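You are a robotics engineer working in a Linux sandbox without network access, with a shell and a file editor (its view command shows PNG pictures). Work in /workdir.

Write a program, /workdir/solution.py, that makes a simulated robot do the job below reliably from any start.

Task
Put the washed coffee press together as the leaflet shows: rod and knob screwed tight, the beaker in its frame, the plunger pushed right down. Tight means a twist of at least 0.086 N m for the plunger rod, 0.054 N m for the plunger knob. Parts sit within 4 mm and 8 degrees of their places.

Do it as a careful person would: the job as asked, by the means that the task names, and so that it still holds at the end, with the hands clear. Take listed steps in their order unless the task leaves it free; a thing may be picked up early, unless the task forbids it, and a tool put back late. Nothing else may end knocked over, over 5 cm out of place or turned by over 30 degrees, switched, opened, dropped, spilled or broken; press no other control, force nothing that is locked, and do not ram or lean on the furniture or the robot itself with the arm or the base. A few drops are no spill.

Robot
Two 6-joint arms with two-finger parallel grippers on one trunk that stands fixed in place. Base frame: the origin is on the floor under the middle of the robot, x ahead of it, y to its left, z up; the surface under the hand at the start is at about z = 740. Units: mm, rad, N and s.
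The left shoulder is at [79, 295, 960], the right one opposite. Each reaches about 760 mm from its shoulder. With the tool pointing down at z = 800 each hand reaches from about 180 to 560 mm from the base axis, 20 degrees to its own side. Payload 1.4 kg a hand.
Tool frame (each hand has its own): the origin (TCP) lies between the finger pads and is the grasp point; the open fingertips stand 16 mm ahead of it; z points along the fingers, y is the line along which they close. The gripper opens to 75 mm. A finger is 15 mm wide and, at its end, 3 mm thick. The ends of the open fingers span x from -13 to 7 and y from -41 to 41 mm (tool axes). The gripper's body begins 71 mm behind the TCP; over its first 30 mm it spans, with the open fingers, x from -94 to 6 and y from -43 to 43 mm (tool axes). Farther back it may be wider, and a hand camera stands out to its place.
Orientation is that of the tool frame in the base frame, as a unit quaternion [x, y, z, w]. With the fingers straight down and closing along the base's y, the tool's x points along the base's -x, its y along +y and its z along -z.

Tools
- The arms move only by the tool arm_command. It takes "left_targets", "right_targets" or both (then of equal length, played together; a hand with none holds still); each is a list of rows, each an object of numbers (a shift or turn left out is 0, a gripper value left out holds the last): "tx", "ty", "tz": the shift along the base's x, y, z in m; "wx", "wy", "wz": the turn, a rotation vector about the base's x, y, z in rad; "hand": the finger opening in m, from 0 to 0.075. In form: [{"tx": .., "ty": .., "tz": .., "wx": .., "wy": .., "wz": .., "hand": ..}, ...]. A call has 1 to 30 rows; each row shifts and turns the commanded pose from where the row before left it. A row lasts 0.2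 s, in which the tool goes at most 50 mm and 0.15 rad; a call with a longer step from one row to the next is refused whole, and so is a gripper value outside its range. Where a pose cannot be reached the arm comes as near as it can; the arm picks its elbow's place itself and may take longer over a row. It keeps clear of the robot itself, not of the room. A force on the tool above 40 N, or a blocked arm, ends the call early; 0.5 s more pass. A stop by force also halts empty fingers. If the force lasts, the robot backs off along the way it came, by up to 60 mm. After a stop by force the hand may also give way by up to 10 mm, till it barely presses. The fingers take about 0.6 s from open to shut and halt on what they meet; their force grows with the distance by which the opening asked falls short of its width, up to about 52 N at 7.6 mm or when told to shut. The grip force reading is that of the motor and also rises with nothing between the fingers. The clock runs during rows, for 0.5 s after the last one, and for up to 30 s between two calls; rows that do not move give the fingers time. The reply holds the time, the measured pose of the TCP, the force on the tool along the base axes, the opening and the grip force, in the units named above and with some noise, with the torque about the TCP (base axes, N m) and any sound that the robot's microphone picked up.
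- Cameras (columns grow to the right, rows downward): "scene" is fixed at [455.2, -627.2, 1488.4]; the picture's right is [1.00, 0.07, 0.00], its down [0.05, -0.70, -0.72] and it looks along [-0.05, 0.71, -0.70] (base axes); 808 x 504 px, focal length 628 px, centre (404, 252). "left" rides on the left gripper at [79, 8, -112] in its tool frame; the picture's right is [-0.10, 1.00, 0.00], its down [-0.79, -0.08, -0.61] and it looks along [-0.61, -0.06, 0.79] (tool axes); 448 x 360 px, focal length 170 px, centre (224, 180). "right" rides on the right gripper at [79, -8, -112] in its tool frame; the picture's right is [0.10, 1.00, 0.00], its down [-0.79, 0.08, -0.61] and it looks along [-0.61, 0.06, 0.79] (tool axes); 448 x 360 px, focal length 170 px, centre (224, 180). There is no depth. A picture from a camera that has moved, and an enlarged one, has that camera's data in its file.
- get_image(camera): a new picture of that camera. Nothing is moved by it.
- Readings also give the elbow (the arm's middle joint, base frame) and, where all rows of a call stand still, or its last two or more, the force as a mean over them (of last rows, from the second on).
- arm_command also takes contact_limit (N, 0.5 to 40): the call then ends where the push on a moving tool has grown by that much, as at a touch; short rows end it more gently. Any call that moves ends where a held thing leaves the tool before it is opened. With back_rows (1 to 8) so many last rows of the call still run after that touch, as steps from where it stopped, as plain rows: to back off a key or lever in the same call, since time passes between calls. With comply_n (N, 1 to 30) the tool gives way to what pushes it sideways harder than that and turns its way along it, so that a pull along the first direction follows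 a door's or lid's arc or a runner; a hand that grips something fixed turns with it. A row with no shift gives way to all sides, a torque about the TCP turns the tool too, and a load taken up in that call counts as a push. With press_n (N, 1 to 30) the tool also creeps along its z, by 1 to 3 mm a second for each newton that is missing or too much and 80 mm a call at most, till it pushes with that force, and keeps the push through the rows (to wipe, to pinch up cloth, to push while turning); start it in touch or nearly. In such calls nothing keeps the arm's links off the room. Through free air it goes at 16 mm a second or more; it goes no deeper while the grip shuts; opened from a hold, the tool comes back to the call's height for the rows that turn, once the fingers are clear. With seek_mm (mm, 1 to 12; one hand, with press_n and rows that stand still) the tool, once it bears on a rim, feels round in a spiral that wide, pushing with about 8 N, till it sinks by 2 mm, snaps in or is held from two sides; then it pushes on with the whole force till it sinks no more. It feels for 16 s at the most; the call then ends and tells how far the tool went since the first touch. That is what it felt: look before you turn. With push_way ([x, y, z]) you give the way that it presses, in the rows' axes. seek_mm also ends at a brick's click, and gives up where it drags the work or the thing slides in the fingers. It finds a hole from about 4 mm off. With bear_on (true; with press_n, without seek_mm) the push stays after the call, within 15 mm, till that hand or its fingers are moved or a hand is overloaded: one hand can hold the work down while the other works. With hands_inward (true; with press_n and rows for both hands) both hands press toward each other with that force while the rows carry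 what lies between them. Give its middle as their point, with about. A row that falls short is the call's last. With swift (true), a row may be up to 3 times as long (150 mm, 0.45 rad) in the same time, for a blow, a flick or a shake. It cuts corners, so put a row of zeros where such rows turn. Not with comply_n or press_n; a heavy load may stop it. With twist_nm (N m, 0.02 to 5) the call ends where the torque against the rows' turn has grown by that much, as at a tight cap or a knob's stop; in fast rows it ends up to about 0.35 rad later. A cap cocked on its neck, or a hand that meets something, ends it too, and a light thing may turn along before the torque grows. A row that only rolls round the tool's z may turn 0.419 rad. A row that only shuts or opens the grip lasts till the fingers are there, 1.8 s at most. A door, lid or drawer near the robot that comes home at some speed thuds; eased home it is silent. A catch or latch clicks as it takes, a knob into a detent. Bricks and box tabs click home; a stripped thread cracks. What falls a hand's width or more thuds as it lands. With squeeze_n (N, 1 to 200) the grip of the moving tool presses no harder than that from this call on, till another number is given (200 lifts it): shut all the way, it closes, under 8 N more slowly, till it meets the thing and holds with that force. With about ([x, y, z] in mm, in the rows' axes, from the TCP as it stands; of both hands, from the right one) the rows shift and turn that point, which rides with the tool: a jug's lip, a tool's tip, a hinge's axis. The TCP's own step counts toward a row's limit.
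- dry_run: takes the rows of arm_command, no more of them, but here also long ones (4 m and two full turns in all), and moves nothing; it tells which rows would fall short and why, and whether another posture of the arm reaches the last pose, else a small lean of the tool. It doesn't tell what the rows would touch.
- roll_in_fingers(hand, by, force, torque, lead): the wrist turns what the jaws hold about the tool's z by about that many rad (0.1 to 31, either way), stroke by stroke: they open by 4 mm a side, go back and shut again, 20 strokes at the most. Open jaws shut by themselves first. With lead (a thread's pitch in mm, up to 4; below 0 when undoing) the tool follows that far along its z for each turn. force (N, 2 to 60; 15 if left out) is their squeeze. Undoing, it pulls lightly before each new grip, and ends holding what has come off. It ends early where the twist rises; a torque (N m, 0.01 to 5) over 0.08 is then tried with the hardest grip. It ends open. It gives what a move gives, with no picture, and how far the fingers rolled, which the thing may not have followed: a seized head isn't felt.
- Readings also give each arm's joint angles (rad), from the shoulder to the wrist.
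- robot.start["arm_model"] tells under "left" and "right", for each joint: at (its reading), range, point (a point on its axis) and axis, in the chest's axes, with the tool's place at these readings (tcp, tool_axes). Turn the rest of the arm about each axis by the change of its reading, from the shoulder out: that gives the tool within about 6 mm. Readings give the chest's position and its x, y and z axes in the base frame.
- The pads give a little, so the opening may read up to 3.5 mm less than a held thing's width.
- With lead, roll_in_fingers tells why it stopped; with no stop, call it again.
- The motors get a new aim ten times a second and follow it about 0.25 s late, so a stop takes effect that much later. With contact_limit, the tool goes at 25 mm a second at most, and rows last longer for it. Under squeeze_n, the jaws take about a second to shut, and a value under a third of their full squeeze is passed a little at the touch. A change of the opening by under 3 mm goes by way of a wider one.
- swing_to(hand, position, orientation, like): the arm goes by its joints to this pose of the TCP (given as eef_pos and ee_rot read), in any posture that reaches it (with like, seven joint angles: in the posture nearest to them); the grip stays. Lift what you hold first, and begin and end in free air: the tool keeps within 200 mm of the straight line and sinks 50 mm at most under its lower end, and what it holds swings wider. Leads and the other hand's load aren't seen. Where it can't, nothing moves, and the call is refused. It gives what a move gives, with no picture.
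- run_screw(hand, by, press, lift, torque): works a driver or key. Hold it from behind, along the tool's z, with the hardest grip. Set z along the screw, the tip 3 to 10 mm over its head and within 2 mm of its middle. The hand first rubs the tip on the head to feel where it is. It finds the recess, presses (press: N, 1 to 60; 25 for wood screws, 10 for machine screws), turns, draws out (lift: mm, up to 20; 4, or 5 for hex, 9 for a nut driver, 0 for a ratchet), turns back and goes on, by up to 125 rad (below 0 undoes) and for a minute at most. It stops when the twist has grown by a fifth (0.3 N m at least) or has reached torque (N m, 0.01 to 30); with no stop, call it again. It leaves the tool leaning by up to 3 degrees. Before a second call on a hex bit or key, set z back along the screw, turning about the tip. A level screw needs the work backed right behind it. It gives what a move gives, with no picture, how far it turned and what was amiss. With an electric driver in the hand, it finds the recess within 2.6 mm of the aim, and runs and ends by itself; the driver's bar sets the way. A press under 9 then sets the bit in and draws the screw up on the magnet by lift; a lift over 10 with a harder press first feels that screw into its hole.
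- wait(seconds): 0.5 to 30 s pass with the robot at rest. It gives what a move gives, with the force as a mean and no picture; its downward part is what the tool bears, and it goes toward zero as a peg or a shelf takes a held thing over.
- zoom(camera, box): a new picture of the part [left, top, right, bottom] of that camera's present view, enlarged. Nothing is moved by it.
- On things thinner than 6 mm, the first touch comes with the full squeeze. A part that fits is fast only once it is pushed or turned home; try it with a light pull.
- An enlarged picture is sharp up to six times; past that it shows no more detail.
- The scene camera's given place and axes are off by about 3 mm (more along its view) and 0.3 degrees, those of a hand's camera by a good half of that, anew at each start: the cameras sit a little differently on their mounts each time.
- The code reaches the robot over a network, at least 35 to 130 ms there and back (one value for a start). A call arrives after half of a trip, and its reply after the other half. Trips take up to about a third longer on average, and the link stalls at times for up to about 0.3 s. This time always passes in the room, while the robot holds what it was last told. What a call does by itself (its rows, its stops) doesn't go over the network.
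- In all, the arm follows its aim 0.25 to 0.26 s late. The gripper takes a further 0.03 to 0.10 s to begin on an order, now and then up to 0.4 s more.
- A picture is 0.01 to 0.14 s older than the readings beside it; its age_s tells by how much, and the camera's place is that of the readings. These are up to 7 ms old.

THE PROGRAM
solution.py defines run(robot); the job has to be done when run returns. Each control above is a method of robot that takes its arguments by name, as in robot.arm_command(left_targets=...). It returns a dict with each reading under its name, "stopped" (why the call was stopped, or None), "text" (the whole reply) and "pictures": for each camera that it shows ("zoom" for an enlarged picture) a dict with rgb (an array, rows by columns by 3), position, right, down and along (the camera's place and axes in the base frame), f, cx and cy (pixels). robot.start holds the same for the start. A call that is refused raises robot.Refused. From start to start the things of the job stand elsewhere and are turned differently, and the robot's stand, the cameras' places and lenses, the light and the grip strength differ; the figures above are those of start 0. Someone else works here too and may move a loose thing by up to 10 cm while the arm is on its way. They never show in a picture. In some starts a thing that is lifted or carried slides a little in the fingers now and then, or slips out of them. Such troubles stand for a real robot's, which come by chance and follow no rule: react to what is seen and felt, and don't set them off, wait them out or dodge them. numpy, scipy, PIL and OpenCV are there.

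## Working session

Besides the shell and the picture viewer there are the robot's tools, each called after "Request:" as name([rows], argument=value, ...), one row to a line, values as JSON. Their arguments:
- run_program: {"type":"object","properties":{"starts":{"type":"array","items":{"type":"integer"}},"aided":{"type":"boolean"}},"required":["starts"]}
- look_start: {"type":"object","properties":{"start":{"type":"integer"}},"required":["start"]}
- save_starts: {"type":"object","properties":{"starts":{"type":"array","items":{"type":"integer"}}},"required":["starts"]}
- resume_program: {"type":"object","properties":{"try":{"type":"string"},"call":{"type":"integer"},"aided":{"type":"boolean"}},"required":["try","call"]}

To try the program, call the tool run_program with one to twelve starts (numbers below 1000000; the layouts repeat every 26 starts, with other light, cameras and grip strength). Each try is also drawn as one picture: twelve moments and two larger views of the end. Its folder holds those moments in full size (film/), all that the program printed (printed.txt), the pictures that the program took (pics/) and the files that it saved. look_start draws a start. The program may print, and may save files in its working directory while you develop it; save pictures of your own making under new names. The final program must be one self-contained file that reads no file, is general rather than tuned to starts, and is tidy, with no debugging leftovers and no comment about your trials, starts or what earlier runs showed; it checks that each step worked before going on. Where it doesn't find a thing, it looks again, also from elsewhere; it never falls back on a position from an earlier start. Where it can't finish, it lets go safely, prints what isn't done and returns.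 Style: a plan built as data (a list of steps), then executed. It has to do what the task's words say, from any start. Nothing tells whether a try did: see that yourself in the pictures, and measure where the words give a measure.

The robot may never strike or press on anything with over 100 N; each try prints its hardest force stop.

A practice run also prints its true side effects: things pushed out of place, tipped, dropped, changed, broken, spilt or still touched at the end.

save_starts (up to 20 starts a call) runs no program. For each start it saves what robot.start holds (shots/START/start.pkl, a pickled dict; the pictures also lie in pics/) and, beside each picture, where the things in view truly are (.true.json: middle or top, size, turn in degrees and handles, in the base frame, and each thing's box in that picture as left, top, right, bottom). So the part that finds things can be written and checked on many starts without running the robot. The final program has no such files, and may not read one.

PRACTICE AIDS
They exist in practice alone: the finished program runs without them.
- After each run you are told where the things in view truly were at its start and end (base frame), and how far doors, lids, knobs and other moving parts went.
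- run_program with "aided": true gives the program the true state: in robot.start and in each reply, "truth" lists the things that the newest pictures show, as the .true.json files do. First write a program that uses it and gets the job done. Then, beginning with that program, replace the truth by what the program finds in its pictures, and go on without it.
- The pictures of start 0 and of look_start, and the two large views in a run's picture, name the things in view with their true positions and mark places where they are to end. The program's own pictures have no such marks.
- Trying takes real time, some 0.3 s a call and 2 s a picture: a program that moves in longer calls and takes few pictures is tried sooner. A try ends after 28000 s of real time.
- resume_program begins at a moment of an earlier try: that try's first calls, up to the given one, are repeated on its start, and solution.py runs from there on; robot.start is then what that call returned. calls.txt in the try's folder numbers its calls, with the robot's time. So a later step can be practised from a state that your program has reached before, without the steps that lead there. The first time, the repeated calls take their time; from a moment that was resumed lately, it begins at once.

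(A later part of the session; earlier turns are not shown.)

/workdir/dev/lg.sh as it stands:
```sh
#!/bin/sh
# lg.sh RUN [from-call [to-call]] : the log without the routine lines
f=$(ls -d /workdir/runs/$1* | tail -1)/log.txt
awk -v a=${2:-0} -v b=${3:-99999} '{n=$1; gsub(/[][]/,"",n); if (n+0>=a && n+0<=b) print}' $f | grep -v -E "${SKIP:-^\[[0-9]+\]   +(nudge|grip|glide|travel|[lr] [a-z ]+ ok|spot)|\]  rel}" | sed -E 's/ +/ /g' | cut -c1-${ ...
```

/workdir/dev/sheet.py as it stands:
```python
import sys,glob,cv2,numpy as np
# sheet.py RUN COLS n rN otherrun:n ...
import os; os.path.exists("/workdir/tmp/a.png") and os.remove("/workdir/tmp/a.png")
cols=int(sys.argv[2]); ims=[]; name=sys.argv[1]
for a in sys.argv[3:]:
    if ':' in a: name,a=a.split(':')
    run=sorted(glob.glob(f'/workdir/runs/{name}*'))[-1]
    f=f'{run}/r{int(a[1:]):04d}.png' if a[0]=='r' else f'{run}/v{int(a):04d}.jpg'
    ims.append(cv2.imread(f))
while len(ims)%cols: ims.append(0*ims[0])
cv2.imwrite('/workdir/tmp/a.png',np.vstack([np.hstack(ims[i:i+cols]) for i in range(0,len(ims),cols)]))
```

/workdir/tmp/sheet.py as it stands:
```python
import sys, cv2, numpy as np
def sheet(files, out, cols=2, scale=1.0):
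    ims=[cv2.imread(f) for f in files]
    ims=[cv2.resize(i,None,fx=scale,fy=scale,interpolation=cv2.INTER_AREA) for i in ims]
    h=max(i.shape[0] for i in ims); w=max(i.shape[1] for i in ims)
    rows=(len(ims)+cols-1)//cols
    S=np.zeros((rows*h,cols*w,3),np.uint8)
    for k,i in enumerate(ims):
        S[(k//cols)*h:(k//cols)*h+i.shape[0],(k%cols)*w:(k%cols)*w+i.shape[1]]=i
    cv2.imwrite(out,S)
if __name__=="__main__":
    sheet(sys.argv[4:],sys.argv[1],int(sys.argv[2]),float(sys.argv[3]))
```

Request:
run_program(starts=[250,252,256,242,234,235,236,239,241,243,244,246])

```text
start 250: the program ran to its end; ended at 884 s after 513 calls; force stops 0; side effects: none; picture: runs/056_start250/film.png
truly, at the start (base frame, mm): cross plate middle [453.0, -60.0, 749.0], turned -67.0 degrees; mesh disc middle [460.0, 73.0, 759.0], turned -82.0 degrees; spring plate middle [554.0, 86.0, 760.0], turned -82.0 degrees; press lid middle [455.0, -205.0, 759.0], turned -103.0 degrees; glass beaker middle [482.0, -343.0, 799.0], turned 71.0 degrees; press frame middle [596.0, -78.0, 793.0], turned 158.0 degrees; plunger rod middle [633.0, 97.0, 822.0], turned -172.0 degrees; plunger knob middle [405.0, -293.0, 752.0], turned -100.0 degrees; pizza box right lid wing middle [376.0, 387.0, 741.0], turned to 0.0 degrees (shut 90.0, open 0.0); pizza box right back ear middle [367.0, 510.0, 741.0], turned to 0.0 degrees (shut 90.0, open 0.0); pizza box lid middle [485.0, 391.0, 741.0], turned to 0.0 degrees (shut 90.0, open 0.0); pizza box right side middle [367.0, 631.0, 741.0], turned to 0.0 degrees (shut 90.0, open 0.0); pizza box back wall middle [485.0, 509.0, 741.0], turned to -0.0 degrees (shut 90.0, open 0.0); pizza box lid flap middle [485.0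, 277.0, 741.0], turned to 0.0 degrees (shut 90.0, open 0.0); pizza box middle [485.0, 631.0, 741.0], turned 180.0 degrees; pizza box left lid wing middle [594.0, 387.0, 741.0], turned to 0.0 degrees (shut 90.0, open 0.0)
truly, at the end (base frame, mm): cross plate middle [617.0, -84.0, 758.0], turned -148.0 degrees; mesh disc middle [617.0, -84.0, 752.0], turned -160.0 degrees; spring plate middle [617.0, -84.0, 754.0], turned -174.0 degrees; press lid middle [618.0, -85.0, 871.0], turned -145.0 degrees; glass beaker middle [617.0, -84.0, 805.0], turned 56.0 degrees; press frame middle [596.0, -77.0, 793.0], turned 162.0 degrees; plunger rod middle [617.0, -84.0, 830.0], turned 88.0 degrees; plunger knob middle [617.0, -84.0, 909.0], turned -92.0 degrees; pizza box right lid wing middle [376.0, 387.0, 741.0], turned to 0.0 degrees (shut 90.0, open 0.0); pizza box lid flap middle [485.0, 277.0, 741.0], turned to 0.0 degrees (shut 90.0, open 0.0); pizza box lid middle [485.0, 391.0, 741.0], turned to 0.0 degrees (shut 90.0, open 0.0); pizza box right back ear middle [367.0, 510.0, 741.0], turned to 0.0 degrees (shut 90.0, open 0.0); tea towel middle [436.0, -507.0, 757.0]; pizza box back wall middle [485.0, 509.0, 741.0], turned to -0.0 degrees (shut 90.0, open 0.0); pizza box left lid wing middle [594.0, 387.0, 741.0], turned to 0.0 degrees (shut 90.0, open 0.0); drying board middle [539.0, 84.0, 749.0], turned -82.0 degrees
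truly, parts that move: pizza box right lid wing turns from 90 (shut) to 0 (open) degrees: 0 at the start, 0 to 0 on the way, 0 at the end; pizza box right back ear turns from 90 (shut) to 0 (open) degrees: 0 at the start, 0 to 0 on the way, 0 at the end; pizza box lid turns from 90 (shut) to 0 (open) degrees: 0 at the start, 0 to 0 on the way, 0 at the end; pizza box right side turns from 90 (shut) to 0 (open) degrees: 0 at the start, 0 to 0 on the way, 0 at the end; pizza box back wall turns from 90 (shut) to 0 (open) degrees: -0 at the start, -0 to -0 on the way, -0 at the end; pizza box lid flap turns from 90 (shut) to 0 (open) degrees: 0 at the start, 0 to 0 on the way, 0 at the end; pizza box left lid wing turns from 90 (shut) to 0 (open) degrees: 0 at the start, 0 to 0 on the way, 0 at the end; pizza box left back ear turns from 90 (shut) to 0 (open) degrees: 0 at the start, 0 to 0 on the way, 0 at the end

start 252: the program ran to its end; ended at 1521 s after 911 calls; force stops 0; side effects: none; picture: runs/056_start252/film.png
truly, at the start (base frame, mm): cross plate middle [398.0, -83.0, 749.0], turned -110.0 degrees; mesh disc middle [464.0, 131.0, 759.0], turned -105.0 degrees; spring plate middle [556.0, 107.0, 760.0], turned -105.0 degrees; press lid middle [412.0, -193.0, 759.0], turned 44.0 degrees; glass beaker middle [536.0, -265.0, 799.0], turned 66.0 degrees; press frame middle [589.0, -115.0, 793.0], turned 131.0 degrees; plunger rod middle [633.0, 87.0, 822.0], turned 165.0 degrees; plunger knob middle [447.0, -280.0, 752.0], turned -93.0 degrees; pizza box right back ear middle [417.0, 510.0, 741.0], turned to 0.0 degrees (shut 90.0, open 0.0); pizza box right lid wing middle [426.0, 387.0, 741.0], turned to 0.0 degrees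 (shut 90.0, open 0.0); pizza box right side middle [417.0, 631.0, 741.0], turned to 0.0 degrees (shut 90.0, open 0.0); pizza box lid middle [535.0, 391.0, 741.0], turned to 0.0 degrees (shut 90.0, open 0.0); pizza box back wall middle [535.0, 509.0, 741.0], turned to -0.0 degrees (shut 90.0, open 0.0); pizza box lid flap middle [535.0, 277.0, 741.0], turned to 0.0 degrees (shut 90.0, open 0.0); pizza box middle [535.0, 631.0, 741.0], turned 180.0 degrees; drying board middle [541.0, 111.0, 749.0], turned -105.0 degrees
truly, at the end (base frame, mm): cross plate middle [524.0, -176.0, 749.0], turned 44.0 degrees; mesh disc middle [525.0, -176.0, 743.0], turned 23.0 degrees; spring plate middle [525.0, -176.0, 745.0], turned 21.0 degrees; press lid middle [525.0, -176.0, 771.0], turned 11.0 degrees; glass beaker middle [634.0, -259.0, 799.0], turned 67.0 degrees; press frame middle [589.0, -115.0, 793.0], turned 131.0 degrees; plunger rod middle [524.0, -176.0, 821.0], turned -79.0 degrees; plunger knob middle [524.0, -176.0, 900.0], turned -121.0 degrees; pizza box right lid wing middle [426.0, 387.0, 741.0], turned to 0.0 degrees (shut 90.0, open 0.0); pizza box right back ear middle [417.0, 510.0, 741.0], turned to 0.0 degrees (shut 90.0, open 0.0); pizza box lid flap middle [535.0, 277.0, 741.0], turned to 0.0 degrees (shut 90.0, open 0.0); pizza box lid middle [535.0, 391.0, 741.0], turned to 0.0 degrees (shut 90.0, open 0.0); tea towel middle [486.0, -507.0, 757.0]; drying board middle [541.0, 110.0, 749.0], turned -105.0 degrees; pizza box back wall middle [535.0, 509.0, 741.0], turned to -0.0 degrees (shut 90.0, open 0.0)
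truly, parts that move: pizza box right back ear turns from 90 (shut) to 0 (open) degrees: 0 at the start, 0 to 0 on the way, 0 at the end; pizza box right lid wing turns from 90 (shut) to 0 (open) degrees: 0 at the start, 0 to 0 on the way, 0 at the end; pizza box right side turns from 90 (shut) to 0 (open) degrees: 0 at the start, 0 to 0 on the way, 0 at the end; pizza box lid turns from 90 (shut) to 0 (open) degrees: 0 at the start, 0 to 0 on the way, 0 at the end; pizza box back wall turns from 90 (shut) to 0 (open) degrees: -0 at the start, -0 to -0 on the way, -0 at the end; pizza box lid flap turns from 90 (shut) to 0 (open) degrees: 0 at the start, 0 to 0 on the way, 0 at the end; pizza box left lid wing turns from 90 (shut) to 0 (open) degrees: 0 at the start, 0 to 0 on the way, 0 at the end; pizza box left back ear turns from 90 (shut) to 0 (open) degrees: 0 at the start, 0 to 0 on the way, 0 at the end
[910] step 10 lost sight of the beaker

start 256: the program ran to its end; ended at 1429 s after 779 calls; force stops 0; side effects: none; picture: runs/056_start256/film.png
truly, at the start (base frame, mm): cross plate middle [511.0, -278.0, 749.0], turned 156.0 degrees; mesh disc middle [396.0, 148.0, 759.0], turned -121.0 degrees; spring plate middle [477.0, 99.0, 760.0], turned -121.0 degrees; press lid middle [419.0, -176.0, 759.0], turned -27.0 degrees; glass beaker middle [645.0, -300.0, 799.0], turned 151.0 degrees; press frame middle [524.0, -93.0, 793.0], turned -94.0 degrees; plunger rod middle [546.0, 58.0, 822.0], turned 149.0 degrees; plunger knob middle [332.0, -282.0, 752.0], turned -38.0 degrees; pizza box right lid wing middle [376.0, 387.0, 741.0], turned to 0.0 degrees (shut 90.0, open 0.0); pizza box right back ear middle [367.0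, 510.0, 741.0], turned to 0.0 degrees (shut 90.0, open 0.0); pizza box lid middle [485.0, 391.0, 741.0], turned to 0.0 degrees (shut 90.0, open 0.0); pizza box back wall middle [485.0, 509.0, 741.0], turned to -0.0 degrees (shut 90.0, open 0.0); pizza box right side middle [367.0, 631.0, 741.0], turned to 0.0 degrees (shut 90.0, open 0.0); pizza box lid flap middle [485.0, 277.0, 741.0], turned to 0.0 degrees (shut 90.0, open 0.0); tea towel middle [436.0, -507.0, 757.0]; pizza box middle [485.0, 631.0, 741.0], turned 180.0 degrees
truly, at the end (base frame, mm): mesh disc middle [331.0, -43.0, 743.0], turned -126.0 degrees; spring plate middle [331.0, -42.0, 745.0], turned -134.0 degrees; press lid middle [332.0, -43.0, 771.0], turned -27.0 degrees; glass beaker middle [546.0, -168.0, 773.0], turned -20.0 degrees; press frame middle [524.0, -94.0, 793.0], turned -102.0 degrees; plunger rod middle [332.0, -43.0, 821.0], turned 97.0 degrees; plunger knob middle [332.0, -43.0, 900.0], turned -50.0 degrees; pizza box right lid wing middle [376.0, 387.0, 741.0], turned to 0.0 degrees (shut 90.0, open 0.0); pizza box lid flap middle [485.0, 277.0, 741.0], turned to 0.0 degrees (shut 90.0, open 0.0); pizza box right back ear middle [367.0, 510.0, 741.0], turned to 0.0 degrees (shut 90.0, open 0.0); pizza box lid middle [485.0, 391.0, 741.0], turned to 0.0 degrees (shut 90.0, open 0.0); tea towel middle [436.0, -507.0, 757.0]; drying board middle [464.0, 107.0, 749.0], turned -121.0 degrees; pizza box back wall middle [485.0, 509.0, 741.0], turned to -0.0 degrees (shut 90.0, open 0.0); pizza box left lid wing middle [594.0, 387.0, 741.0], turned to 0.0 degrees (shut 90.0, open 0.0); pizza box right side middle [367.0, 631.0, 741.0], turned to 0.0 degrees (shut 90.0, open 0.0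)
truly, parts that move: pizza box right lid wing turns from 90 (shut) to 0 (open) degrees: 0 at the start, 0 to 0 on the way, 0 at the end; pizza box right back ear turns from 90 (shut) to 0 (open) degrees: 0 at the start, 0 to 0 on the way, 0 at the end; pizza box lid turns from 90 (shut) to 0 (open) degrees: 0 at the start, 0 to 0 on the way, 0 at the end; pizza box back wall turns from 90 (shut) to 0 (open) degrees: -0 at the start, -0 to -0 on the way, -0 at the end; pizza box right side turns from 90 (shut) to 0 (open) degrees: 0 at the start, 0 to 0 on the way, 0 at the end; pizza box lid flap turns from 90 (shut) to 0 (open) degrees: 0 at the start, 0 to 0 on the way, 0 at the end; pizza box left lid wing turns from 90 (shut) to 0 (open) degrees: 0 at the start, 0 to 0 on the way, 0 at the end
[778] step 10 no way to take the plunger

start 242: the program ran to its end; ended at 914 s after 558 calls; force stops 0; side effects: none; picture: runs/056_start242/film.png
truly, at the start (base frame, mm): cross plate middle [437.0, 20.0, 749.0], turned -20.0 degrees; mesh disc middle [445.0, 174.0, 759.0], turned -72.0 degrees; spring plate middle [536.0, 202.0, 760.0], turned -72.0 degrees; press lid middle [593.0, 29.0, 759.0], turned 166.0 degrees; glass beaker middle [479.0, -200.0, 799.0], turned -26.0 degrees; press frame middle [600.0, -95.0, 793.0], turned 172.0 degrees; plunger rod middle [612.0, 227.0, 822.0], turned -162.0 degrees; plunger knob middle [494.0, -57.0, 752.0], turned 128.0 degrees; pizza box right lid wing middle [426.0, 487.0, 741.0], turned to 0.0 degrees (shut 90.0, open 0.0); tea towel middle [486.0, -407.0, 757.0]; pizza box right back ear middle [418.0, 610.0, 741.0], turned to 0.0 degrees (shut 90.0, open 0.0); pizza box lid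 middle [535.0, 491.0, 741.0], turned to 0.0 degrees (shut 90.0, open 0.0); pizza box lid flap middle [535.0, 377.0, 741.0], turned to 0.0 degrees (shut 90.0, open 0.0); pizza box right side middle [417.0, 731.0, 741.0], turned to 0.0 degrees (shut 90.0, open 0.0); pizza box back wall middle [535.0, 609.0, 741.0], turned to -0.0 degrees (shut 90.0, open 0.0)
truly, at the end (base frame, mm): cross plate middle [621.0, -97.0, 758.0], turned 24.0 degrees; mesh disc middle [621.0, -97.0, 752.0], turned -74.0 degrees; press lid middle [621.0, -97.0, 871.0], turned 171.0 degrees; glass beaker middle [621.0, -97.0, 805.0], turned 14.0 degrees; press frame middle [600.0, -95.0, 793.0], turned 175.0 degrees; plunger rod middle [621.0, -97.0, 830.0], turned -174.0 degrees; plunger knob middle [621.0, -97.0, 909.0], turned 164.0 degrees; tea towel middle [486.0, -407.0, 757.0]; pizza box right lid wing middle [426.0, 487.0, 741.0], turned to 0.0 degrees (shut 90.0, open 0.0); drying board middle [521.0, 197.0, 749.0], turned -73.0 degrees; pizza box lid flap middle [535.0, 377.0, 741.0], turned to 0.0 degrees (shut 90.0, open 0.0); pizza box lid middle [535.0, 491.0, 741.0], turned to 0.0 degrees (shut 90.0, open 0.0); pizza box right back ear middle [418.0, 610.0, 741.0], turned to 0.0 degrees (shut 90.0, open 0.0)
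truly, parts that move: pizza box right lid wing turns from 90 (shut) to 0 (open) degrees: 0 at the start, 0 to 0 on the way, 0 at the end; pizza box right back ear turns from 90 (shut) to 0 (open) degrees: 0 at the start, 0 to 0 on the way, 0 at the end; pizza box lid turns from 90 (shut) to 0 (open) degrees: 0 at the start, 0 to 0 on the way, 0 at the end; pizza box lid flap turns from 90 (shut) to 0 (open) degrees: 0 at the start, 0 to 0 on the way, 0 at the end; pizza box right side turns from 90 (shut) to 0 (open) degrees: 0 at the start, 0 to 0 on the way, 0 at the end; pizza box back wall turns from 90 (shut) to 0 (open) degrees: -0 at the start, -0 to -0 on the way, -0 at the end; pizza box left lid wing turns from 90 (shut) to 0 (open) degrees: 0 at the start, 0 to 0 on the way, 0 at the end; pizza box left back ear turns from 90 (shut) to 0 (open) degrees: 0 at the start, 0 to 0 on the way, 0 at the end

start 234: the program ran to its end; ended at 980 s after 603 calls; force stops 0; side effects: none; picture: runs/056_start234/film.png
truly, at the start (base frame, mm): cross plate middle [410.0, -49.0, 749.0], turned -40.0 degrees; mesh disc middle [283.0, 26.0, 759.0], turned -48.0 degrees; spring plate middle [354.0, 90.0, 760.0], turned -48.0 degrees; press lid middle [450.0, -192.0, 759.0], turned 143.0 degrees; glass beaker middle [654.0, 23.0, 799.0], turned 171.0 degrees; press frame middle [494.0, 72.0, 793.0], turned 39.0 degrees; plunger rod middle [413.0, 143.0, 822.0], turned -138.0 degrees; plunger knob middle [494.0, -112.0, 752.0], turned 78.0 degrees; drying board middle [343.0, 80.0, 749.0], turned -48.0 degrees; leaflet middle [549.0, 326.0, 873.0], turned -49.0 degrees; pizza box lid flap middle [182.0, 292.0, 741.0], turned to 0.0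 degrees (shut 90.0, open 0.0); pizza box left lid wing middle [181.0, 447.0, 741.0], turned to 0.0 degrees (shut 90.0, open 0.0); pizza box lid middle [101.0, 372.0, 741.0], turned to 0.0 degrees (shut 90.0, open 0.0)
truly, at the end (base frame, mm): cross plate middle [475.0, 58.0, 758.0], turned -178.0 degrees; mesh disc middle [475.0, 57.0, 752.0], turned 148.0 degrees; spring plate middle [474.0, 57.0, 754.0], turned 161.0 degrees; press lid middle [475.0, 57.0, 871.0], turned -20.0 degrees; glass beaker middle [475.0, 57.0, 805.0], turned -118.0 degrees; press frame middle [492.0, 70.0, 793.0], turned 36.0 degrees; plunger rod middle [475.0, 58.0, 830.0], turned 34.0 degrees; plunger knob middle [475.0, 58.0, 909.0], turned -88.0 degrees; pizza box lid flap middle [182.0, 292.0, 741.0], turned to 0.0 degrees (shut 90.0, open 0.0); leaflet middle [549.0, 326.0, 873.0], turned -49.0 degrees; pizza box left lid wing middle [181.0, 447.0, 741.0], turned to 0.0 degrees (shut 90.0, open 0.0); pizza box lid middle [101.0, 372.0, 741.0], turned to 0.0 degrees (shut 90.0, open 0.0); drying board middle [343.0, 80.0, 749.0], turned -48.0 degrees
truly, parts that move: pizza box lid flap turns from 90 (shut) to 0 (open) degrees: 0 at the start, 0 to 0 on the way, 0 at the end; pizza box left lid wing turns from 90 (shut) to 0 (open) degrees: 0 at the start, 0 to 0 on the way, 0 at the end; pizza box lid turns from 90 (shut) to 0 (open) degrees: 0 at the start, 0 to 0 on the way, 0 at the end; pizza box right lid wing turns from 90 (shut) to 0 (open) degrees: 0 at the start, 0 to 0 on the way, 0 at the end; pizza box left back ear turns from 90 (shut) to 0 (open) degrees: 0 at the start, 0 to 0 on the way, 0 at the end

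start 235: the program ran to its end; ended at 856 s after 521 calls; force stops 0; side effects: none; picture: runs/056_start235/film.png
truly, at the start (base frame, mm): cross plate middle [303.0, 5.0, 749.0], turned 61.0 degrees; mesh disc middle [422.0, 92.0, 759.0], turned -83.0 degrees; spring plate middle [516.0, 103.0, 760.0], turned -83.0 degrees; press lid middle [408.0, -59.0, 759.0], turned -107.0 degrees; glass beaker middle [474.0, -204.0, 799.0], turned 8.0 degrees; press frame middle [516.0, -47.0, 793.0], turned 87.0 degrees; plunger rod middle [596.0, 112.0, 822.0], turned -173.0 degrees; plunger knob middle [331.0, -159.0, 752.0], turned -51.0 degrees; drying board middle [501.0, 101.0, 749.0], turned -83.0 degrees; pizza box lid flap middle [485.0, 377.0, 741.0], turned to 0.0 degrees (shut 90.0, open 0.0); tea towel middle [436.0, -407.0, 757.0]; pizza box right lid wing middle [376.0, 487.0, 741.0], turned to 0.0 degrees (shut 90.0, open 0.0)
truly, at the end (base frame, mm): cross plate middle [512.0, -72.0, 758.0], turned 65.0 degrees; mesh disc middle [512.0, -72.0, 752.0], turned -98.0 degrees; spring plate middle [511.0, -72.0, 754.0], turned -96.0 degrees; press lid middle [512.0, -72.0, 871.0], turned -93.0 degrees; glass beaker middle [513.0, -72.0, 805.0], turned 56.0 degrees; press frame middle [516.0, -50.0, 793.0], turned 80.0 degrees; plunger rod middle [512.0, -72.0, 830.0], turned 157.0 degrees; plunger knob middle [512.0, -72.0, 909.0], turned -49.0 degrees; tea towel middle [436.0, -407.0, 757.0]; pizza box right lid wing middle [376.0, 487.0, 741.0], turned to 0.0 degrees (shut 90.0, open 0.0); pizza box lid flap middle [485.0, 377.0, 741.0], turned to 0.0 degrees (shut 90.0, open 0.0); pizza box lid middle [485.0, 491.0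, 741.0], turned to 0.0 degrees (shut 90.0, open 0.0); drying board middle [501.0, 101.0, 749.0], turned -83.0 degrees; pizza box right back ear middle [368.0, 610.0, 741.0], turned to 0.0 degrees (shut 90.0, open 0.0)
truly, parts that move: pizza box lid flap turns from 90 (shut) to 0 (open) degrees: 0 at the start, 0 to 0 on the way, 0 at the end; pizza box right lid wing turns from 90 (shut) to 0 (open) degrees: 0 at the start, 0 to 0 on the way, 0 at the end; pizza box lid turns from 90 (shut) to 0 (open) degrees: 0 at the start, 0 to 0 on the way, 0 at the end; pizza box right back ear turns from 90 (shut) to 0 (open) degrees: 0 at the start, 0 to 0 on the way, 0 at the end; pizza box left lid wing turns from 90 (shut) to 0 (open) degrees: 0 at the start, 0 to 0 on the way, 0 at the end

start 236: the program ran to its end; ended at 1778 s after 1016 calls; force stops 0; side effects: none; picture: runs/056_start236/film.png
truly, at the start (base frame, mm): cross plate middle [309.0, -169.0, 749.0], turned 162.0 degrees; mesh disc middle [347.0, -23.0, 759.0], turned -76.0 degrees; spring plate middle [439.0, 0.0, 760.0], turned -76.0 degrees; press lid middle [329.0, -351.0, 759.0], turned -73.0 degrees; glass beaker middle [460.0, -315.0, 799.0], turned 28.0 degrees; press frame middle [508.0, -183.0, 793.0], turned 178.0 degrees; plunger rod middle [517.0, 19.0, 822.0], turned -166.0 degrees; plunger knob middle [384.0, -118.0, 752.0], turned -70.0 degrees; drying board middle [425.0, -4.0, 749.0], turned -76.0 degrees; pizza box lid flap middle [435.0, 227.0, 741.0], turned to 0.0 degrees (shut 90.0, open 0.0); pizza box right lid wing middle [326.0, 337.0, 741.0], turned to 0.0 degrees (shut 90.0, open 0.0); tea towel middle [386.0, -557.0, 757.0]; pizza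 box lid middle [435.0, 341.0, 741.0], turned to 0.0 degrees (shut 90.0, open 0.0)
truly, at the end (base frame, mm): cross plate middle [457.0, -328.0, 759.0], turned 51.0 degrees; mesh disc middle [456.0, -328.0, 752.0], turned 161.0 degrees; spring plate middle [456.0, -327.0, 755.0], turned -151.0 degrees; press lid middle [483.0, -341.0, 874.0], turned 73.0 degrees; glass beaker middle [454.0, -327.0, 799.0], turned 40.0 degrees; press frame middle [508.0, -183.0, 793.0], turned 178.0 degrees; plunger rod middle [473.0, -336.0, 829.0], turned 20.0 degrees; plunger knob middle [490.0, -344.0, 905.0], turned 4.0 degrees; pizza box right lid wing middle [326.0, 337.0, 741.0], turned to 0.0 degrees (shut 90.0, open 0.0); pizza box lid middle [435.0, 341.0, 741.0], turned to 0.0 degrees (shut 90.0, open 0.0); pizza box lid flap middle [435.0, 227.0, 741.0], turned to 0.0 degrees (shut 90.0, open 0.0); pizza box right back ear middle [317.0, 460.0, 741.0], turned to 0.0 degrees (shut 90.0, open 0.0); pizza box back wall middle [435.0, 459.0, 741.0], turned to -0.0 degrees (shut 90.0, open 0.0); pizza box left lid wing middle [544.0, 337.0, 741.0], turned to 0.0 degrees (shut 90.0, open 0.0); tea towel middle [386.0, -557.0, 757.0]; pizza box right side middle [317.0, 581.0, 741.0], turned to 0.0 degrees (shut 90.0, open 0.0)
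truly, parts that move: pizza box lid flap turns from 90 (shut) to 0 (open) degrees: 0 at the start, 0 to 0 on the way, 0 at the end; pizza box right lid wing turns from 90 (shut) to 0 (open) degrees: 0 at the start, 0 to 0 on the way, 0 at the end; pizza box lid turns from 90 (shut) to 0 (open) degrees: 0 at the start, 0 to 0 on the way, 0 at the end; pizza box left lid wing turns from 90 (shut) to 0 (open) degrees: 0 at the start, 0 to 0 on the way, 0 at the end; pizza box right back ear turns from 90 (shut) to 0 (open) degrees: 0 at the start, 0 to 0 on the way, 0 at the end; pizza box back wall turns from 90 (shut) to 0 (open) degrees: -0 at the start, -0 to -0 on the way, -0 at the end; pizza box right side turns from 90 (shut) to 0 (open) degrees: 0 at the start, 0 to 0 on the way, 0 at the end; pizza box left back ear turns from 90 (shut) to 0 (open) degrees: 0 at the start, 0 to 0 on the way, 0 at the end
[1015] step 11 the plunger is not where it was

start 239: the program ran to its end; ended at 1063 s after 610 calls; force stops 0; side effects: none; picture: runs/056_start239/film.png
truly, at the start (base frame, mm): cross plate middle [378.0, -125.0, 749.0], turned -112.0 degrees; mesh disc middle [351.0, 108.0, 759.0], turned -97.0 degrees; spring plate middle [445.0, 96.0, 760.0], turned -97.0 degrees; press lid middle [550.0, -265.0, 759.0], turned -90.0 degrees; glass beaker middle [425.0, -286.0, 799.0], turned -107.0 degrees; press frame middle [501.0, -120.0, 793.0], turned -109.0 degrees; plunger rod middle [525.0, 85.0, 822.0], turned 173.0 degrees; plunger knob middle [282.0, -234.0, 752.0], turned -18.0 degrees; pizza box right lid wing middle [326.0, 387.0, 741.0], turned to 0.0 degrees (shut 90.0, open 0.0); pizza box right back ear middle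 [317.0, 510.0, 741.0], turned to 0.0 degrees (shut 90.0, open 0.0); pizza box lid middle [435.0, 391.0, 741.0], turned to 0.0 degrees (shut 90.0, open 0.0); pizza box back wall middle [435.0, 509.0, 741.0], turned to -0.0 degrees (shut 90.0, open 0.0); pizza box lid flap middle [435.0, 277.0, 741.0], turned to 0.0 degrees (shut 90.0, open 0.0); pizza box right side middle [317.0, 631.0, 741.0], turned to 0.0 degrees (shut 90.0, open 0.0); pizza box middle [435.0, 631.0, 741.0], turned 180.0 degrees; pizza box left lid wing middle [544.0, 387.0, 741.0], turned to 0.0 degrees (shut 90.0, open 0.0)
truly, at the end (base frame, mm): cross plate middle [503.0, -95.0, 758.0], turned -83.0 degrees; mesh disc middle [503.0, -95.0, 752.0], turned -161.0 degrees; spring plate middle [503.0, -95.0, 754.0], turned -167.0 degrees; press lid middle [503.0, -95.0, 871.0], turned 98.0 degrees; glass beaker middle [504.0, -95.0, 805.0], turned -106.0 degrees; press frame middle [500.0, -116.0, 793.0], turned -99.0 degrees; plunger rod middle [503.0, -95.0, 830.0], turned 88.0 degrees; plunger knob middle [503.0, -95.0, 909.0], turned 111.0 degrees; pizza box right lid wing middle [326.0, 387.0, 741.0], turned to 0.0 degrees (shut 90.0, open 0.0); pizza box lid flap middle [435.0, 277.0, 741.0], turned to 0.0 degrees (shut 90.0, open 0.0); pizza box lid middle [435.0, 391.0, 741.0], turned to 0.0 degrees (shut 90.0, open 0.0); tea towel middle [386.0, -507.0, 757.0]; pizza box right back ear middle [317.0, 510.0, 741.0], turned to 0.0 degrees (shut 90.0, open 0.0); drying board middle [430.0, 97.0, 749.0], turned -98.0 degrees; pizza box back wall middle [435.0, 509.0, 741.0], turned to -0.0 degrees (shut 90.0, open 0.0); pizza box left lid wing middle [544.0, 387.0, 741.0], turned to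 0.0 degrees (shut 90.0, open 0.0)
truly, parts that move: pizza box right lid wing turns from 90 (shut) to 0 (open) degrees: 0 at the start, 0 to 0 on the way, 0 at the end; pizza box right back ear turns from 90 (shut) to 0 (open) degrees: 0 at the start, 0 to 0 on the way, 0 at the end; pizza box lid turns from 90 (shut) to 0 (open) degrees: 0 at the start, 0 to 0 on the way, 0 at the end; pizza box back wall turns from 90 (shut) to 0 (open) degrees: -0 at the start, -0 to -0 on the way, -0 at the end; pizza box lid flap turns from 90 (shut) to 0 (open) degrees: 0 at the start, 0 to 0 on the way, 0 at the end; pizza box right side turns from 90 (shut) to 0 (open) degrees: 0 at the start, 0 to 0 on the way, 0 at the end; pizza box left lid wing turns from 90 (shut) to 0 (open) degrees: 0 at the start, 0 to 0 on the way, 0 at the end; pizza box left back ear turns from 90 (shut) to 0 (open) degrees: 0 at the start, 0 to 0 on the way, 0 at the end

start 241: the program ran to its end; ended at 916 s after 538 calls; force stops 0; side effects: none; picture: runs/056_start241/film.png
truly, at the start (base frame, mm): cross plate middle [533.0, 59.0, 749.0], turned 79.0 degrees; mesh disc middle [410.0, 187.0, 759.0], turned -72.0 degrees; spring plate middle [501.0, 217.0, 760.0], turned -72.0 degrees; press lid middle [339.0, -18.0, 759.0], turned -12.0 degrees; glass beaker middle [486.0, -180.0, 799.0], turned -85.0 degrees; press frame middle [526.0, -37.0, 793.0], turned -173.0 degrees; plunger rod middle [576.0, 243.0, 822.0], turned -162.0 degrees; plunger knob middle [328.0, -106.0, 752.0], turned 116.0 degrees; drying board middle [486.0, 212.0, 749.0], turned -72.0 degrees; pizza box lid flap middle [485.0, 378.0, 741.0], turned to 0.0 degrees (shut 90.0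, open 0.0); pizza box right lid wing middle [376.0, 488.0, 741.0], turned to 0.0 degrees (shut 90.0, open 0.0); tea towel middle [437.0, -407.0, 757.0]
truly, at the end (base frame, mm): cross plate middle [549.0, -37.0, 758.0], turned 23.0 degrees; mesh disc middle [548.0, -37.0, 752.0], turned 145.0 degrees; spring plate middle [549.0, -36.0, 754.0], turned 147.0 degrees; press lid middle [549.0, -37.0, 871.0], turned -108.0 degrees; glass beaker middle [548.0, -37.0, 805.0], turned -95.0 degrees; press frame middle [526.0, -37.0, 793.0], turned -179.0 degrees; plunger rod middle [549.0, -37.0, 830.0], turned 76.0 degrees; plunger knob middle [549.0, -37.0, 909.0], turned 50.0 degrees; tea towel middle [437.0, -407.0, 757.0]; pizza box right lid wing middle [376.0, 488.0, 741.0], turned to 0.0 degrees (shut 90.0, open 0.0); drying board middle [486.0, 212.0, 749.0], turned -71.0 degrees; pizza box lid flap middle [485.0, 378.0, 741.0], turned to 0.0 degrees (shut 90.0, open 0.0); pizza box lid middle [485.0, 491.0, 741.0], turned to 0.0 degrees (shut 90.0, open 0.0); pizza box right back ear middle [367.0, 610.0, 741.0], turned to 0.0 degrees (shut 90.0, open 0.0)
truly, parts that move: pizza box lid flap turns from 90 (shut) to 0 (open) degrees: 0 at the start, 0 to 0 on the way, 0 at the end; pizza box right lid wing turns from 90 (shut) to 0 (open) degrees: 0 at the start, 0 to 0 on the way, 0 at the end; pizza box lid turns from 90 (shut) to 0 (open) degrees: 0 at the start, 0 to 0 on the way, 0 at the end; pizza box right back ear turns from 90 (shut) to 0 (open) degrees: 0 at the start, 0 to 0 on the way, 0 at the end; pizza box left lid wing turns from 90 (shut) to 0 (open) degrees: 0 at the start, 0 to 0 on the way, 0 at the end; pizza box back wall turns from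 90 (shut) to 0 (open) degrees: -0 at the start, -0 to -0 on the way, -0 at the end; pizza box left back ear turns from 90 (shut) to 0 (open) degrees: 0 at the start, 0 to 0 on the way, 0 at the end

start 243: the program ran to its end; ended at 953 s after 552 calls; force stops 0; side effects: none; picture: runs/056_start243/film.png
truly, at the start (base frame, mm): cross plate middle [497.0, -71.0, 749.0], turned -103.0 degrees; mesh disc middle [356.0, 34.0, 759.0], turned -81.0 degrees; spring plate middle [450.0, 49.0, 760.0], turned -81.0 degrees; press lid middle [381.0, -90.0, 759.0], turned -64.0 degrees; glass beaker middle [309.0, -273.0, 799.0], turned -98.0 degrees; press frame middle [462.0, -249.0, 793.0], turned 116.0 degrees; plunger rod middle [529.0, 61.0, 822.0], turned -171.0 degrees; plunger knob middle [408.0, -371.0, 752.0], turned 105.0 degrees; drying board middle [435.0, 47.0, 749.0], turned -81.0 degrees; pizza box lid flap middle [435.0, 227.0, 741.0], turned to 0.0 degrees (shut 90.0, open 0.0); pizza box right lid wing middle [326.0, 337.0, 741.0], turned to 0.0 degrees (shut 90.0, open 0.0); tea towel middle [386.0, -557.0, 757.0]; pizza box lid middle [435.0, 341.0, 741.0], turned to 0.0 degrees (shut 90.0, open 0.0)
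truly, at the end (base frame, mm): cross plate middle [468.0, -271.0, 758.0], turned -81.0 degrees; mesh disc middle [468.0, -271.0, 752.0], turned -72.0 degrees; spring plate middle [468.0, -271.0, 754.0], turned -118.0 degrees; press lid middle [468.0, -271.0, 871.0], turned -92.0 degrees; glass beaker middle [469.0, -270.0, 805.0], turned -94.0 degrees; press frame middle [461.0, -249.0, 793.0], turned 112.0 degrees; plunger rod middle [468.0, -271.0, 830.0], turned 147.0 degrees; plunger knob middle [468.0, -271.0, 909.0], turned 135.0 degrees; pizza box right lid wing middle [326.0, 337.0, 741.0], turned to 0.0 degrees (shut 90.0, open 0.0); pizza box lid middle [435.0, 341.0, 741.0], turned to 0.0 degrees (shut 90.0, open 0.0); pizza box lid flap middle [435.0, 227.0, 741.0], turned to 0.0 degrees (shut 90.0, open 0.0); pizza box right back ear middle [317.0, 460.0, 741.0], turned to 0.0 degrees (shut 90.0, open 0.0); pizza box back wall middle [435.0, 459.0, 741.0], turned to -0.0 degrees (shut 90.0, open 0.0); tea towel middle [386.0, -557.0, 757.0]; pizza box left lid wing middle [544.0, 337.0, 741.0], turned to 0.0 degrees (shut 90.0, open 0.0); drying board middle [435.0, 46.0, 749.0], turned -81.0 degrees
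truly, parts that move: pizza box lid flap turns from 90 (shut) to 0 (open) degrees: 0 at the start, 0 to 0 on the way, 0 at the end; pizza box right lid wing turns from 90 (shut) to 0 (open) degrees: 0 at the start, 0 to 0 on the way, 0 at the end; pizza box lid turns from 90 (shut) to 0 (open) degrees: 0 at the start, 0 to 0 on the way, 0 at the end; pizza box left lid wing turns from 90 (shut) to 0 (open) degrees: 0 at the start, 0 to 0 on the way, 0 at the end; pizza box right back ear turns from 90 (shut) to 0 (open) degrees: 0 at the start, 0 to 0 on the way, 0 at the end; pizza box back wall turns from 90 (shut) to 0 (open) degrees: -0 at the start, -0 to -0 on the way, -0 at the end; pizza box right side turns from 90 (shut) to 0 (open) degrees: 0 at the start, 0 to 0 on the way, 0 at the end; pizza box left back ear turns from 90 (shut) to 0 (open) degrees: 0 at the start, 0 to 0 on the way, 0 at the end

start 244: the program ran to its end; ended at 949 s after 562 calls; force stops 0; side effects: none; picture: runs/056_start244/film.png
truly, at the start (base frame, mm): cross plate middle [556.0, 246.0, 749.0], turned 25.0 degrees; mesh disc middle [425.0, 117.0, 759.0], turned -94.0 degrees; spring plate middle [520.0, 110.0, 760.0], turned -94.0 degrees; press lid middle [425.0, -80.0, 759.0], turned 85.0 degrees; glass beaker middle [538.0, -145.0, 799.0], turned -66.0 degrees; press frame middle [556.0, -24.0, 793.0], turned -19.0 degrees; plunger rod middle [599.0, 104.0, 822.0], turned 176.0 degrees; plunger knob middle [383.0, -177.0, 752.0], turned 96.0 degrees; tea towel middle [486.0, -407.0, 757.0]; drying board middle [505.0, 111.0, 749.0], turned -94.0 degrees; pizza box lid flap middle [535.0, 377.0, 741.0], turned to 0.0 degrees (shut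 90.0, open 0.0); pizza box right lid wing middle [426.0, 487.0, 741.0], turned to 0.0 degrees (shut 90.0, open 0.0)
truly, at the end (base frame, mm): cross plate middle [532.0, -18.0, 758.0], turned -20.0 degrees; mesh disc middle [532.0, -18.0, 752.0], turned -103.0 degrees; spring plate middle [531.0, -18.0, 754.0], turned -133.0 degrees; press lid middle [532.0, -19.0, 871.0], turned -100.0 degrees; glass beaker middle [531.0, -19.0, 805.0], turned -56.0 degrees; press frame middle [553.0, -23.0, 793.0], turned -11.0 degrees; plunger rod middle [532.0, -18.0, 830.0], turned 137.0 degrees; plunger knob middle [532.0, -18.0, 909.0], turned -80.0 degrees; tea towel middle [486.0, -407.0, 757.0]; pizza box right lid wing middle [426.0, 487.0, 741.0], turned to 0.0 degrees (shut 90.0, open 0.0); pizza box lid flap middle [535.0, 377.0, 741.0], turned to 0.0 degrees (shut 90.0, open 0.0); drying board middle [505.0, 111.0, 749.0], turned -94.0 degrees; pizza box lid middle [535.0, 491.0, 741.0], turned to 0.0 degrees (shut 90.0, open 0.0); pizza box right back ear middle [418.0, 610.0, 741.0], turned to 0.0 degrees (shut 90.0, open 0.0)
truly, parts that move: pizza box lid flap turns from 90 (shut) to 0 (open) degrees: 0 at the start, 0 to 0 on the way, 0 at the end; pizza box right lid wing turns from 90 (shut) to 0 (open) degrees: 0 at the start, 0 to 0 on the way, 0 at the end; pizza box lid turns from 90 (shut) to 0 (open) degrees: 0 at the start, 0 to 0 on the way, 0 at the end; pizza box right back ear turns from 90 (shut) to 0 (open) degrees: 0 at the start, 0 to 0 on the way, 0 at the end; pizza box left lid wing turns from 90 (shut) to 0 (open) degrees: 0 at the start, 0 to 0 on the way, 0 at the end; pizza box back wall turns from 90 (shut) to 0 (open) degrees: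 -0 at the start, -0 to -0 on the way, -0 at the end

start 246: the program ran to its end; ended at 1041 s after 619 calls; force stops 0; side effects: none; picture: runs/056_start246/film.png
truly, at the start (base frame, mm): cross plate middle [445.0, -4.0, 749.0], turned -100.0 degrees; mesh disc middle [401.0, 264.0, 759.0], turned -95.0 degrees; spring plate middle [495.0, 255.0, 760.0], turned -95.0 degrees; press lid middle [372.0, 103.0, 759.0], turned 150.0 degrees; glass beaker middle [612.0, -94.0, 799.0], turned 126.0 degrees; press frame middle [521.0, 106.0, 793.0], turned -169.0 degrees; plunger rod middle [575.0, 248.0, 822.0], turned 175.0 degrees; plunger knob middle [331.0, -139.0, 752.0], turned -130.0 degrees; drying board middle [481.0, 257.0, 749.0], turned -95.0 degrees; pizza box lid flap middle [485.0, 427.0, 741.0], turned to 0.0 degrees (shut 90.0, open 0.0); tea towel middle [436.0, -357.0, 757.0]
truly, at the end (base frame, mm): cross plate middle [542.0, 109.0, 758.0], turned -78.0 degrees; mesh disc middle [542.0, 110.0, 752.0], turned -107.0 degrees; spring plate middle [541.0, 109.0, 754.0], turned -116.0 degrees; press lid middle [542.0, 110.0, 871.0], turned -69.0 degrees; glass beaker middle [543.0, 110.0, 805.0], turned 88.0 degrees; press frame middle [521.0, 106.0, 793.0], turned -170.0 degrees; plunger rod middle [542.0, 109.0, 830.0], turned 144.0 degrees; plunger knob middle [542.0, 109.0, 909.0], turned 44.0 degrees; tea towel middle [436.0, -357.0, 757.0]; drying board middle [480.0, 255.0, 749.0], turned -96.0 degrees; pizza box lid flap middle [485.0, 427.0, 741.0], turned to 0.0 degrees (shut 90.0, open 0.0); pizza box right lid wing middle [376.0, 537.0, 741.0], turned to 0.0 degrees (shut 90.0, open 0.0); pizza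 box lid middle [485.0, 541.0, 741.0], turned to 0.0 degrees (shut 90.0, open 0.0)
truly, parts that move: pizza box lid flap turns from 90 (shut) to 0 (open) degrees: 0 at the start, 0 to 0 on the way, 0 at the end; pizza box right lid wing turns from 90 (shut) to 0 (open) degrees: 0 at the start, 0 to 0 on the way, 0 at the end; pizza box lid turns from 90 (shut) to 0 (open) degrees: 0 at the start, 0 to 0 on the way, 0 at the end; pizza box left lid wing turns from 90 (shut) to 0 (open) degrees: 0 at the start, 0 to 0 on the way, 0 at the end; pizza box right back ear turns from 90 (shut) to 0 (open) degrees: 0 at the start, 0 to 0 on the way, 0 at the end; pizza box back wall turns from 90 (shut) to 0 (open) degrees: -0 at the start, -0 to -0 on the way, -0 at the end; pizza box left back ear turns from 90 (shut) to 0 (open) degrees: 0 at the start, 0 to 0 on the way, 0 at the end
```

```bash
cd /workdir; for s in 252 256 236; do echo == $s; awk '/STEP 9/{p=1} p' runs/056_start$s/log.txt | grep -E 'STEP|TROUBLE|LOSE|SET DOWN|LID DROP|RELOC|grasp|TEXT' | sed -E "s/'_run_module_as_main', |'_run_code', |'<module>', //g; s/ +/ /g" | cut -c1-130 | head -14; done
```

```text
== 252
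[490] STEP 9 bring the beaker nearer if it stands far off t 859.0 15:58:46
[490] STEP 10 push the plunger right down in the beaker t 859.0 15:58:46
[490] grasp plunger right tilt 0.70 [ 39.1 16.5 109.9 13.5 -0. -0. ]
[511] TROUBLE lost sight of the beaker ['sink_plunger', 'insert', '<lambda>', 'dip', 'align', 'watch']
[550] SET DOWN plunger [ 538. -172. 740.]
[559] grasp plunger right tilt 0.70 [15.3 25.2 97.7 17. -0. -0. ]
[581] TROUBLE lost sight of the beaker ['sink_plunger', 'insert', '<lambda>', 'dip', 'align', 'watch']
[620] SET DOWN plunger [ 538. -164. 740.]
[629] grasp plunger right tilt 0.70 [15.9 25.7 97. 17.2 0. 0. ]
[650] TROUBLE lost sight of the beaker ['sink_plunger', 'insert', '<lambda>', 'dip', 'align', 'watch']
[689] SET DOWN plunger [ 538. -164. 740.]
[698] grasp plunger right tilt 0.70 [15.8 25.9 96.7 17.3 0. 0. ]
[719] TROUBLE lost sight of the beaker ['sink_plunger', 'insert', '<lambda>', 'dip', 'align', 'watch']
[758] SET DOWN plunger [ 530. -180. 740.]
== 256
[498] STEP 9 bring the beaker nearer if it stands far off t 873.1 15:59:40
[498] grasp beaker right tilt 1.22 [ -1.3 45.9 111.4 -47.3 0. 0. ]
[498] grasp beaker right tilt 1.22 [ -1.3 45.9 111.4 -47.3 0. 0. ]
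[508] SET DOWN beaker [434. -20. 740.]
[510] TROUBLE the right arm stopped in row 9 (right hand): the held thing left the tool; the commanded pose is now the measured on
[574] STEP 10 push the plunger right down in the beaker t 1020.5 16:02:32
[574] TROUBLE no way to take the plunger ['sink_plunger', 'insert', 'present', 'pick', 'choose_grasp']
[608] TROUBLE no way to take the plunger ['sink_plunger', 'insert', 'present', 'pick', 'choose_grasp']
[642] TROUBLE no way to take the plunger ['sink_plunger', 'insert', 'present', 'pick', 'choose_grasp']
[676] TROUBLE no way to take the plunger ['sink_plunger', 'insert', 'present', 'pick', 'choose_grasp']
[710] TROUBLE no way to take the plunger ['sink_plunger', 'insert', 'present', 'pick', 'choose_grasp']
[744] TROUBLE no way to take the plunger ['sink_plunger', 'insert', 'present', 'pick', 'choose_grasp']
== 236
[483] STEP 9 bring the beaker nearer if it stands far off t 812.2 15:58:06
[483] STEP 10 push the plunger right down in the beaker t 812.2 15:58:06
[483] grasp plunger right tilt 0.55 [ 34.2 -10.4 134.4 24.9 -5.4 -8.9]
[528] STEP 11 stand the beaker in its frame t 870.4 16:00:09
[528] grasp beaker right tilt 1.18 [-13.5 26.2 150.5 -58.7 -35.6 -17.2]
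[542] LID DROP 12 64.9
[555] TROUBLE lost sight of the beaker ['seat_beaker', 'stack', 'insert', '<lambda>', 'dip', 'align', 'watch']
[563] LOSE BEAKER 64.1
[563] TROUBLE no way to bring the hanging plunger to its place ['recover', 'get_clear', 'lose_beaker', 'put_back', 'free_place', '
[563] TROUBLE no way to bring the hanging plunger to its place ['recover', 'get_clear', 'lose_beaker', 'put_back', 'free_place', '
[563] TROUBLE no way to bring the hanging plunger to its place ['recover', 'get_clear', 'lose_beaker', 'put_back', 'free_place', '
[563] TROUBLE no way to bring the hanging plunger to its place ['recover', 'get_clear', 'lose_beaker', 'put_back', 'free_place', '
[563] TROUBLE no way to bring the hanging plunger to its place ['recover', 'get_clear', 'lose_beaker', 'put_back', 'free_place', '
[563] TROUBLE no way to bring the hanging plunger to its place ['recover', 'get_clear', 'lose_beaker', 'put_back', 'free_place', '
```

```bash
cd /workdir; SKIP='nudge|grip|glide|travel|frame' W=130 dev/lg.sh 056_start252 500 550 | grep -E 'beaker' | head -32; echo; SKIP='nudge|no way to bring|frame' W=130 dev/lg.sh 056_start236 540 580 | head -32; python3 dev/sheet.py 056_start236 3 542 546 550 551 553 562
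```

```text
[502] r beaker NO - sd2.0 
[505] l beaker NO q0.14 n254 s-1.0 sd2.7 
[506] l beaker NO q0.19 n215 s-1.0 sd2.7 
[507] r beaker NO - sd1.7 
[508] l beaker NO q0.17 n267 s-1.0 sd3.4 
[509] r beaker NO - sd3.3 
[510] l beaker NO q0.16 n266 s-1.0 sd4.5 
[511] r beaker NO - sd4.5 
[511] TROUBLE lost sight of the beaker ['sink_plunger', 'insert', '<lambda>', 'dip', 'align', 'watch']
[521] l beaker NO q0.19 n75 s-1.0 sd7.7 
[522] l beaker NO - sd7.7 
[525] l beaker NO q0.27 n324 s-1.0 sd7.5 
[526] l beaker NO - sd7.5 
[529] l beaker NO q0.24 n324 s-1.0 sd7.4 
[530] l beaker NO - sd7.4 
[533] l beaker NO - sd7.4 
[534] l beaker NO - sd7.4 
[537] l beaker NO q0.10 n211 s-1.0 sd7.4 
[538] l beaker NO - sd7.4 
[541] l beaker NO - sd7.4 
[542] l beaker NO - sd7.4 
[545] l beaker NO q0.20 n66 s-1.0 sd7.4 
[546] l beaker NO - sd7.4 
[549] l beaker NO - sd7.9 
[550] l beaker NO - sd7.9 

[540] grip r 0 -> 65.5
[541] glide r miss [ 2.9 -1.2 3.9 -0.2 -0.7 -0.2]
[542] LID DROP 12 64.9
[544] travel r [ 517.9 -165.4 960.3] miss [-1.7 -1.6 -1.7 -0.2 0.8 -0.3]
[545] r beaker NO q0.23 n127 s-1.0 sd2.0 
[545] spot r []
[547] travel l [487.9 -3.2 992.2] miss [-1.1 -0.8 -0.7 -0.2 0.1 -0.3]
[549] l beaker NO q0.18 n163 s-1.0 sd4.8 
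[549] refit beaker False [0. 0. 0.]
[550] l beaker NO q0.22 n92 s-1.0 sd4.7 
[550] refit beaker False [0. 0. 0.]
[551] spot r []
[551] r beaker NO q0.28 n85 s-1.0 sd2.0 
[552] l beaker NO q0.27 n105 s-1.0 sd10.4 
[552] refit beaker False [0. 0. 0.]
[553] spot r []
[553] r beaker NO q0.18 n135 s-1.0 sd9.5 
[554] l beaker NO q0.27 n109 s-1.0 sd14.0 
[554] refit beaker False [0. 0. 0.]
[555] spot r []
[555] r beaker NO q0.19 n117 s-1.0 sd13.3 
[555] TROUBLE lost sight of the beaker ['seat_beaker', 'stack', 'insert', '<lambda>', 'dip', 'align', 'watch']
[555] RECOVER
[557] grip l 41.7 -> 41.7
[559] glide r miss [-0.1 0.3 -1.2 -0.2 0.5 0. ]
[560] glide r miss [-0.2 0.1 -1. -0.3 0.6 0. ]
[561] glide r miss [-1.2 0.6 -1.1 -0.2 0.4 0.1]
[562] r beaker NO q0.24 n129 s-1.0 sd16.2 
[563] r beaker NO q0.28 n133 s-1.0 sd16.2 
[563] LOSE BEAKER 64.1
[563] TROUBLE no place to put the hanging plunger down ['<module>', 'recover', 'get_clear', 'lose_beaker', 'put_back', 'free_place
[566] travel l [ 310. 140. 1010.] miss [-0.4 -1. 0.7 0. -0. 0. ][ WARN:0@0.014] global loadsave.cpp:275 findDecoder imread_('/workdir/runs/056_start236/v0546.jpg'): can't open/read file: check file path/integrity
Traceback (most recent call last):
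  File "/workdir/dev/sheet.py", line 11, in <module>
    cv2.imwrite('/workdir/tmp/a.png',np.vstack([np.hstack(ims[i:i+cols]) for i in range(0,len(ims),cols)]))
                                                ~~~~~~~~~^^^^^^^^^^^^^^^
ValueError: all the input arrays must have same number of dimensions, but the array at index 0 has 3 dimension(s) and the array at index 1 has 1 dimension(s)
```

View /workdir/tmp/a.png

```text
The path /workdir/tmp/a.png does not exist. Please provide a valid path.
```

```bash
cd /workdir; python3 - <<'E'
import cv2,numpy as np
L=[('056_start236',n) for n in (542,545,549,554)]+[('056_start252',n) for n in (510,525,529,541)]
ims=[cv2.resize(cv2.imread(f'runs/{r}/v{n:04d}.jpg'),(448,360)) for r,n in L]
cv2.imwrite('tmp/a.png',np.vstack([np.hstack(ims[:4]),np.hstack(ims[4:])]))
E
SKIP='nudge' W=200 dev/lg.sh 056_start256 503 511
```

```text
[503] glide r miss [ 0.5 1.1 -2.6 0.4 0.3 0. ]
[504] r beaker ok q0.53 n220 s1.4 sd1.6 [-0.1 0.1 0. ]
[505] glide r miss [-0.3 0.8 -1.9 0.1 0.4 -0.1]
[507] grip r 0 -> 65.1
[508] glide r miss [ 1.9 -0.2 3.5 -0. -0.4 -0. ]
[508] SET DOWN beaker [434. -20. 740.]
[509] STOP stopped in row 9 (right hand): the held thing left the tool; the commanded pose is now the measured one
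[510] TROUBLE the right arm stopped in row 9 (right hand): the held thing left the tool; the commanded pose is now the measured one ['make_room', 'set_down', 'carry', 'travel', 'follow', 'send', 'comm
[510] RECOVER
```

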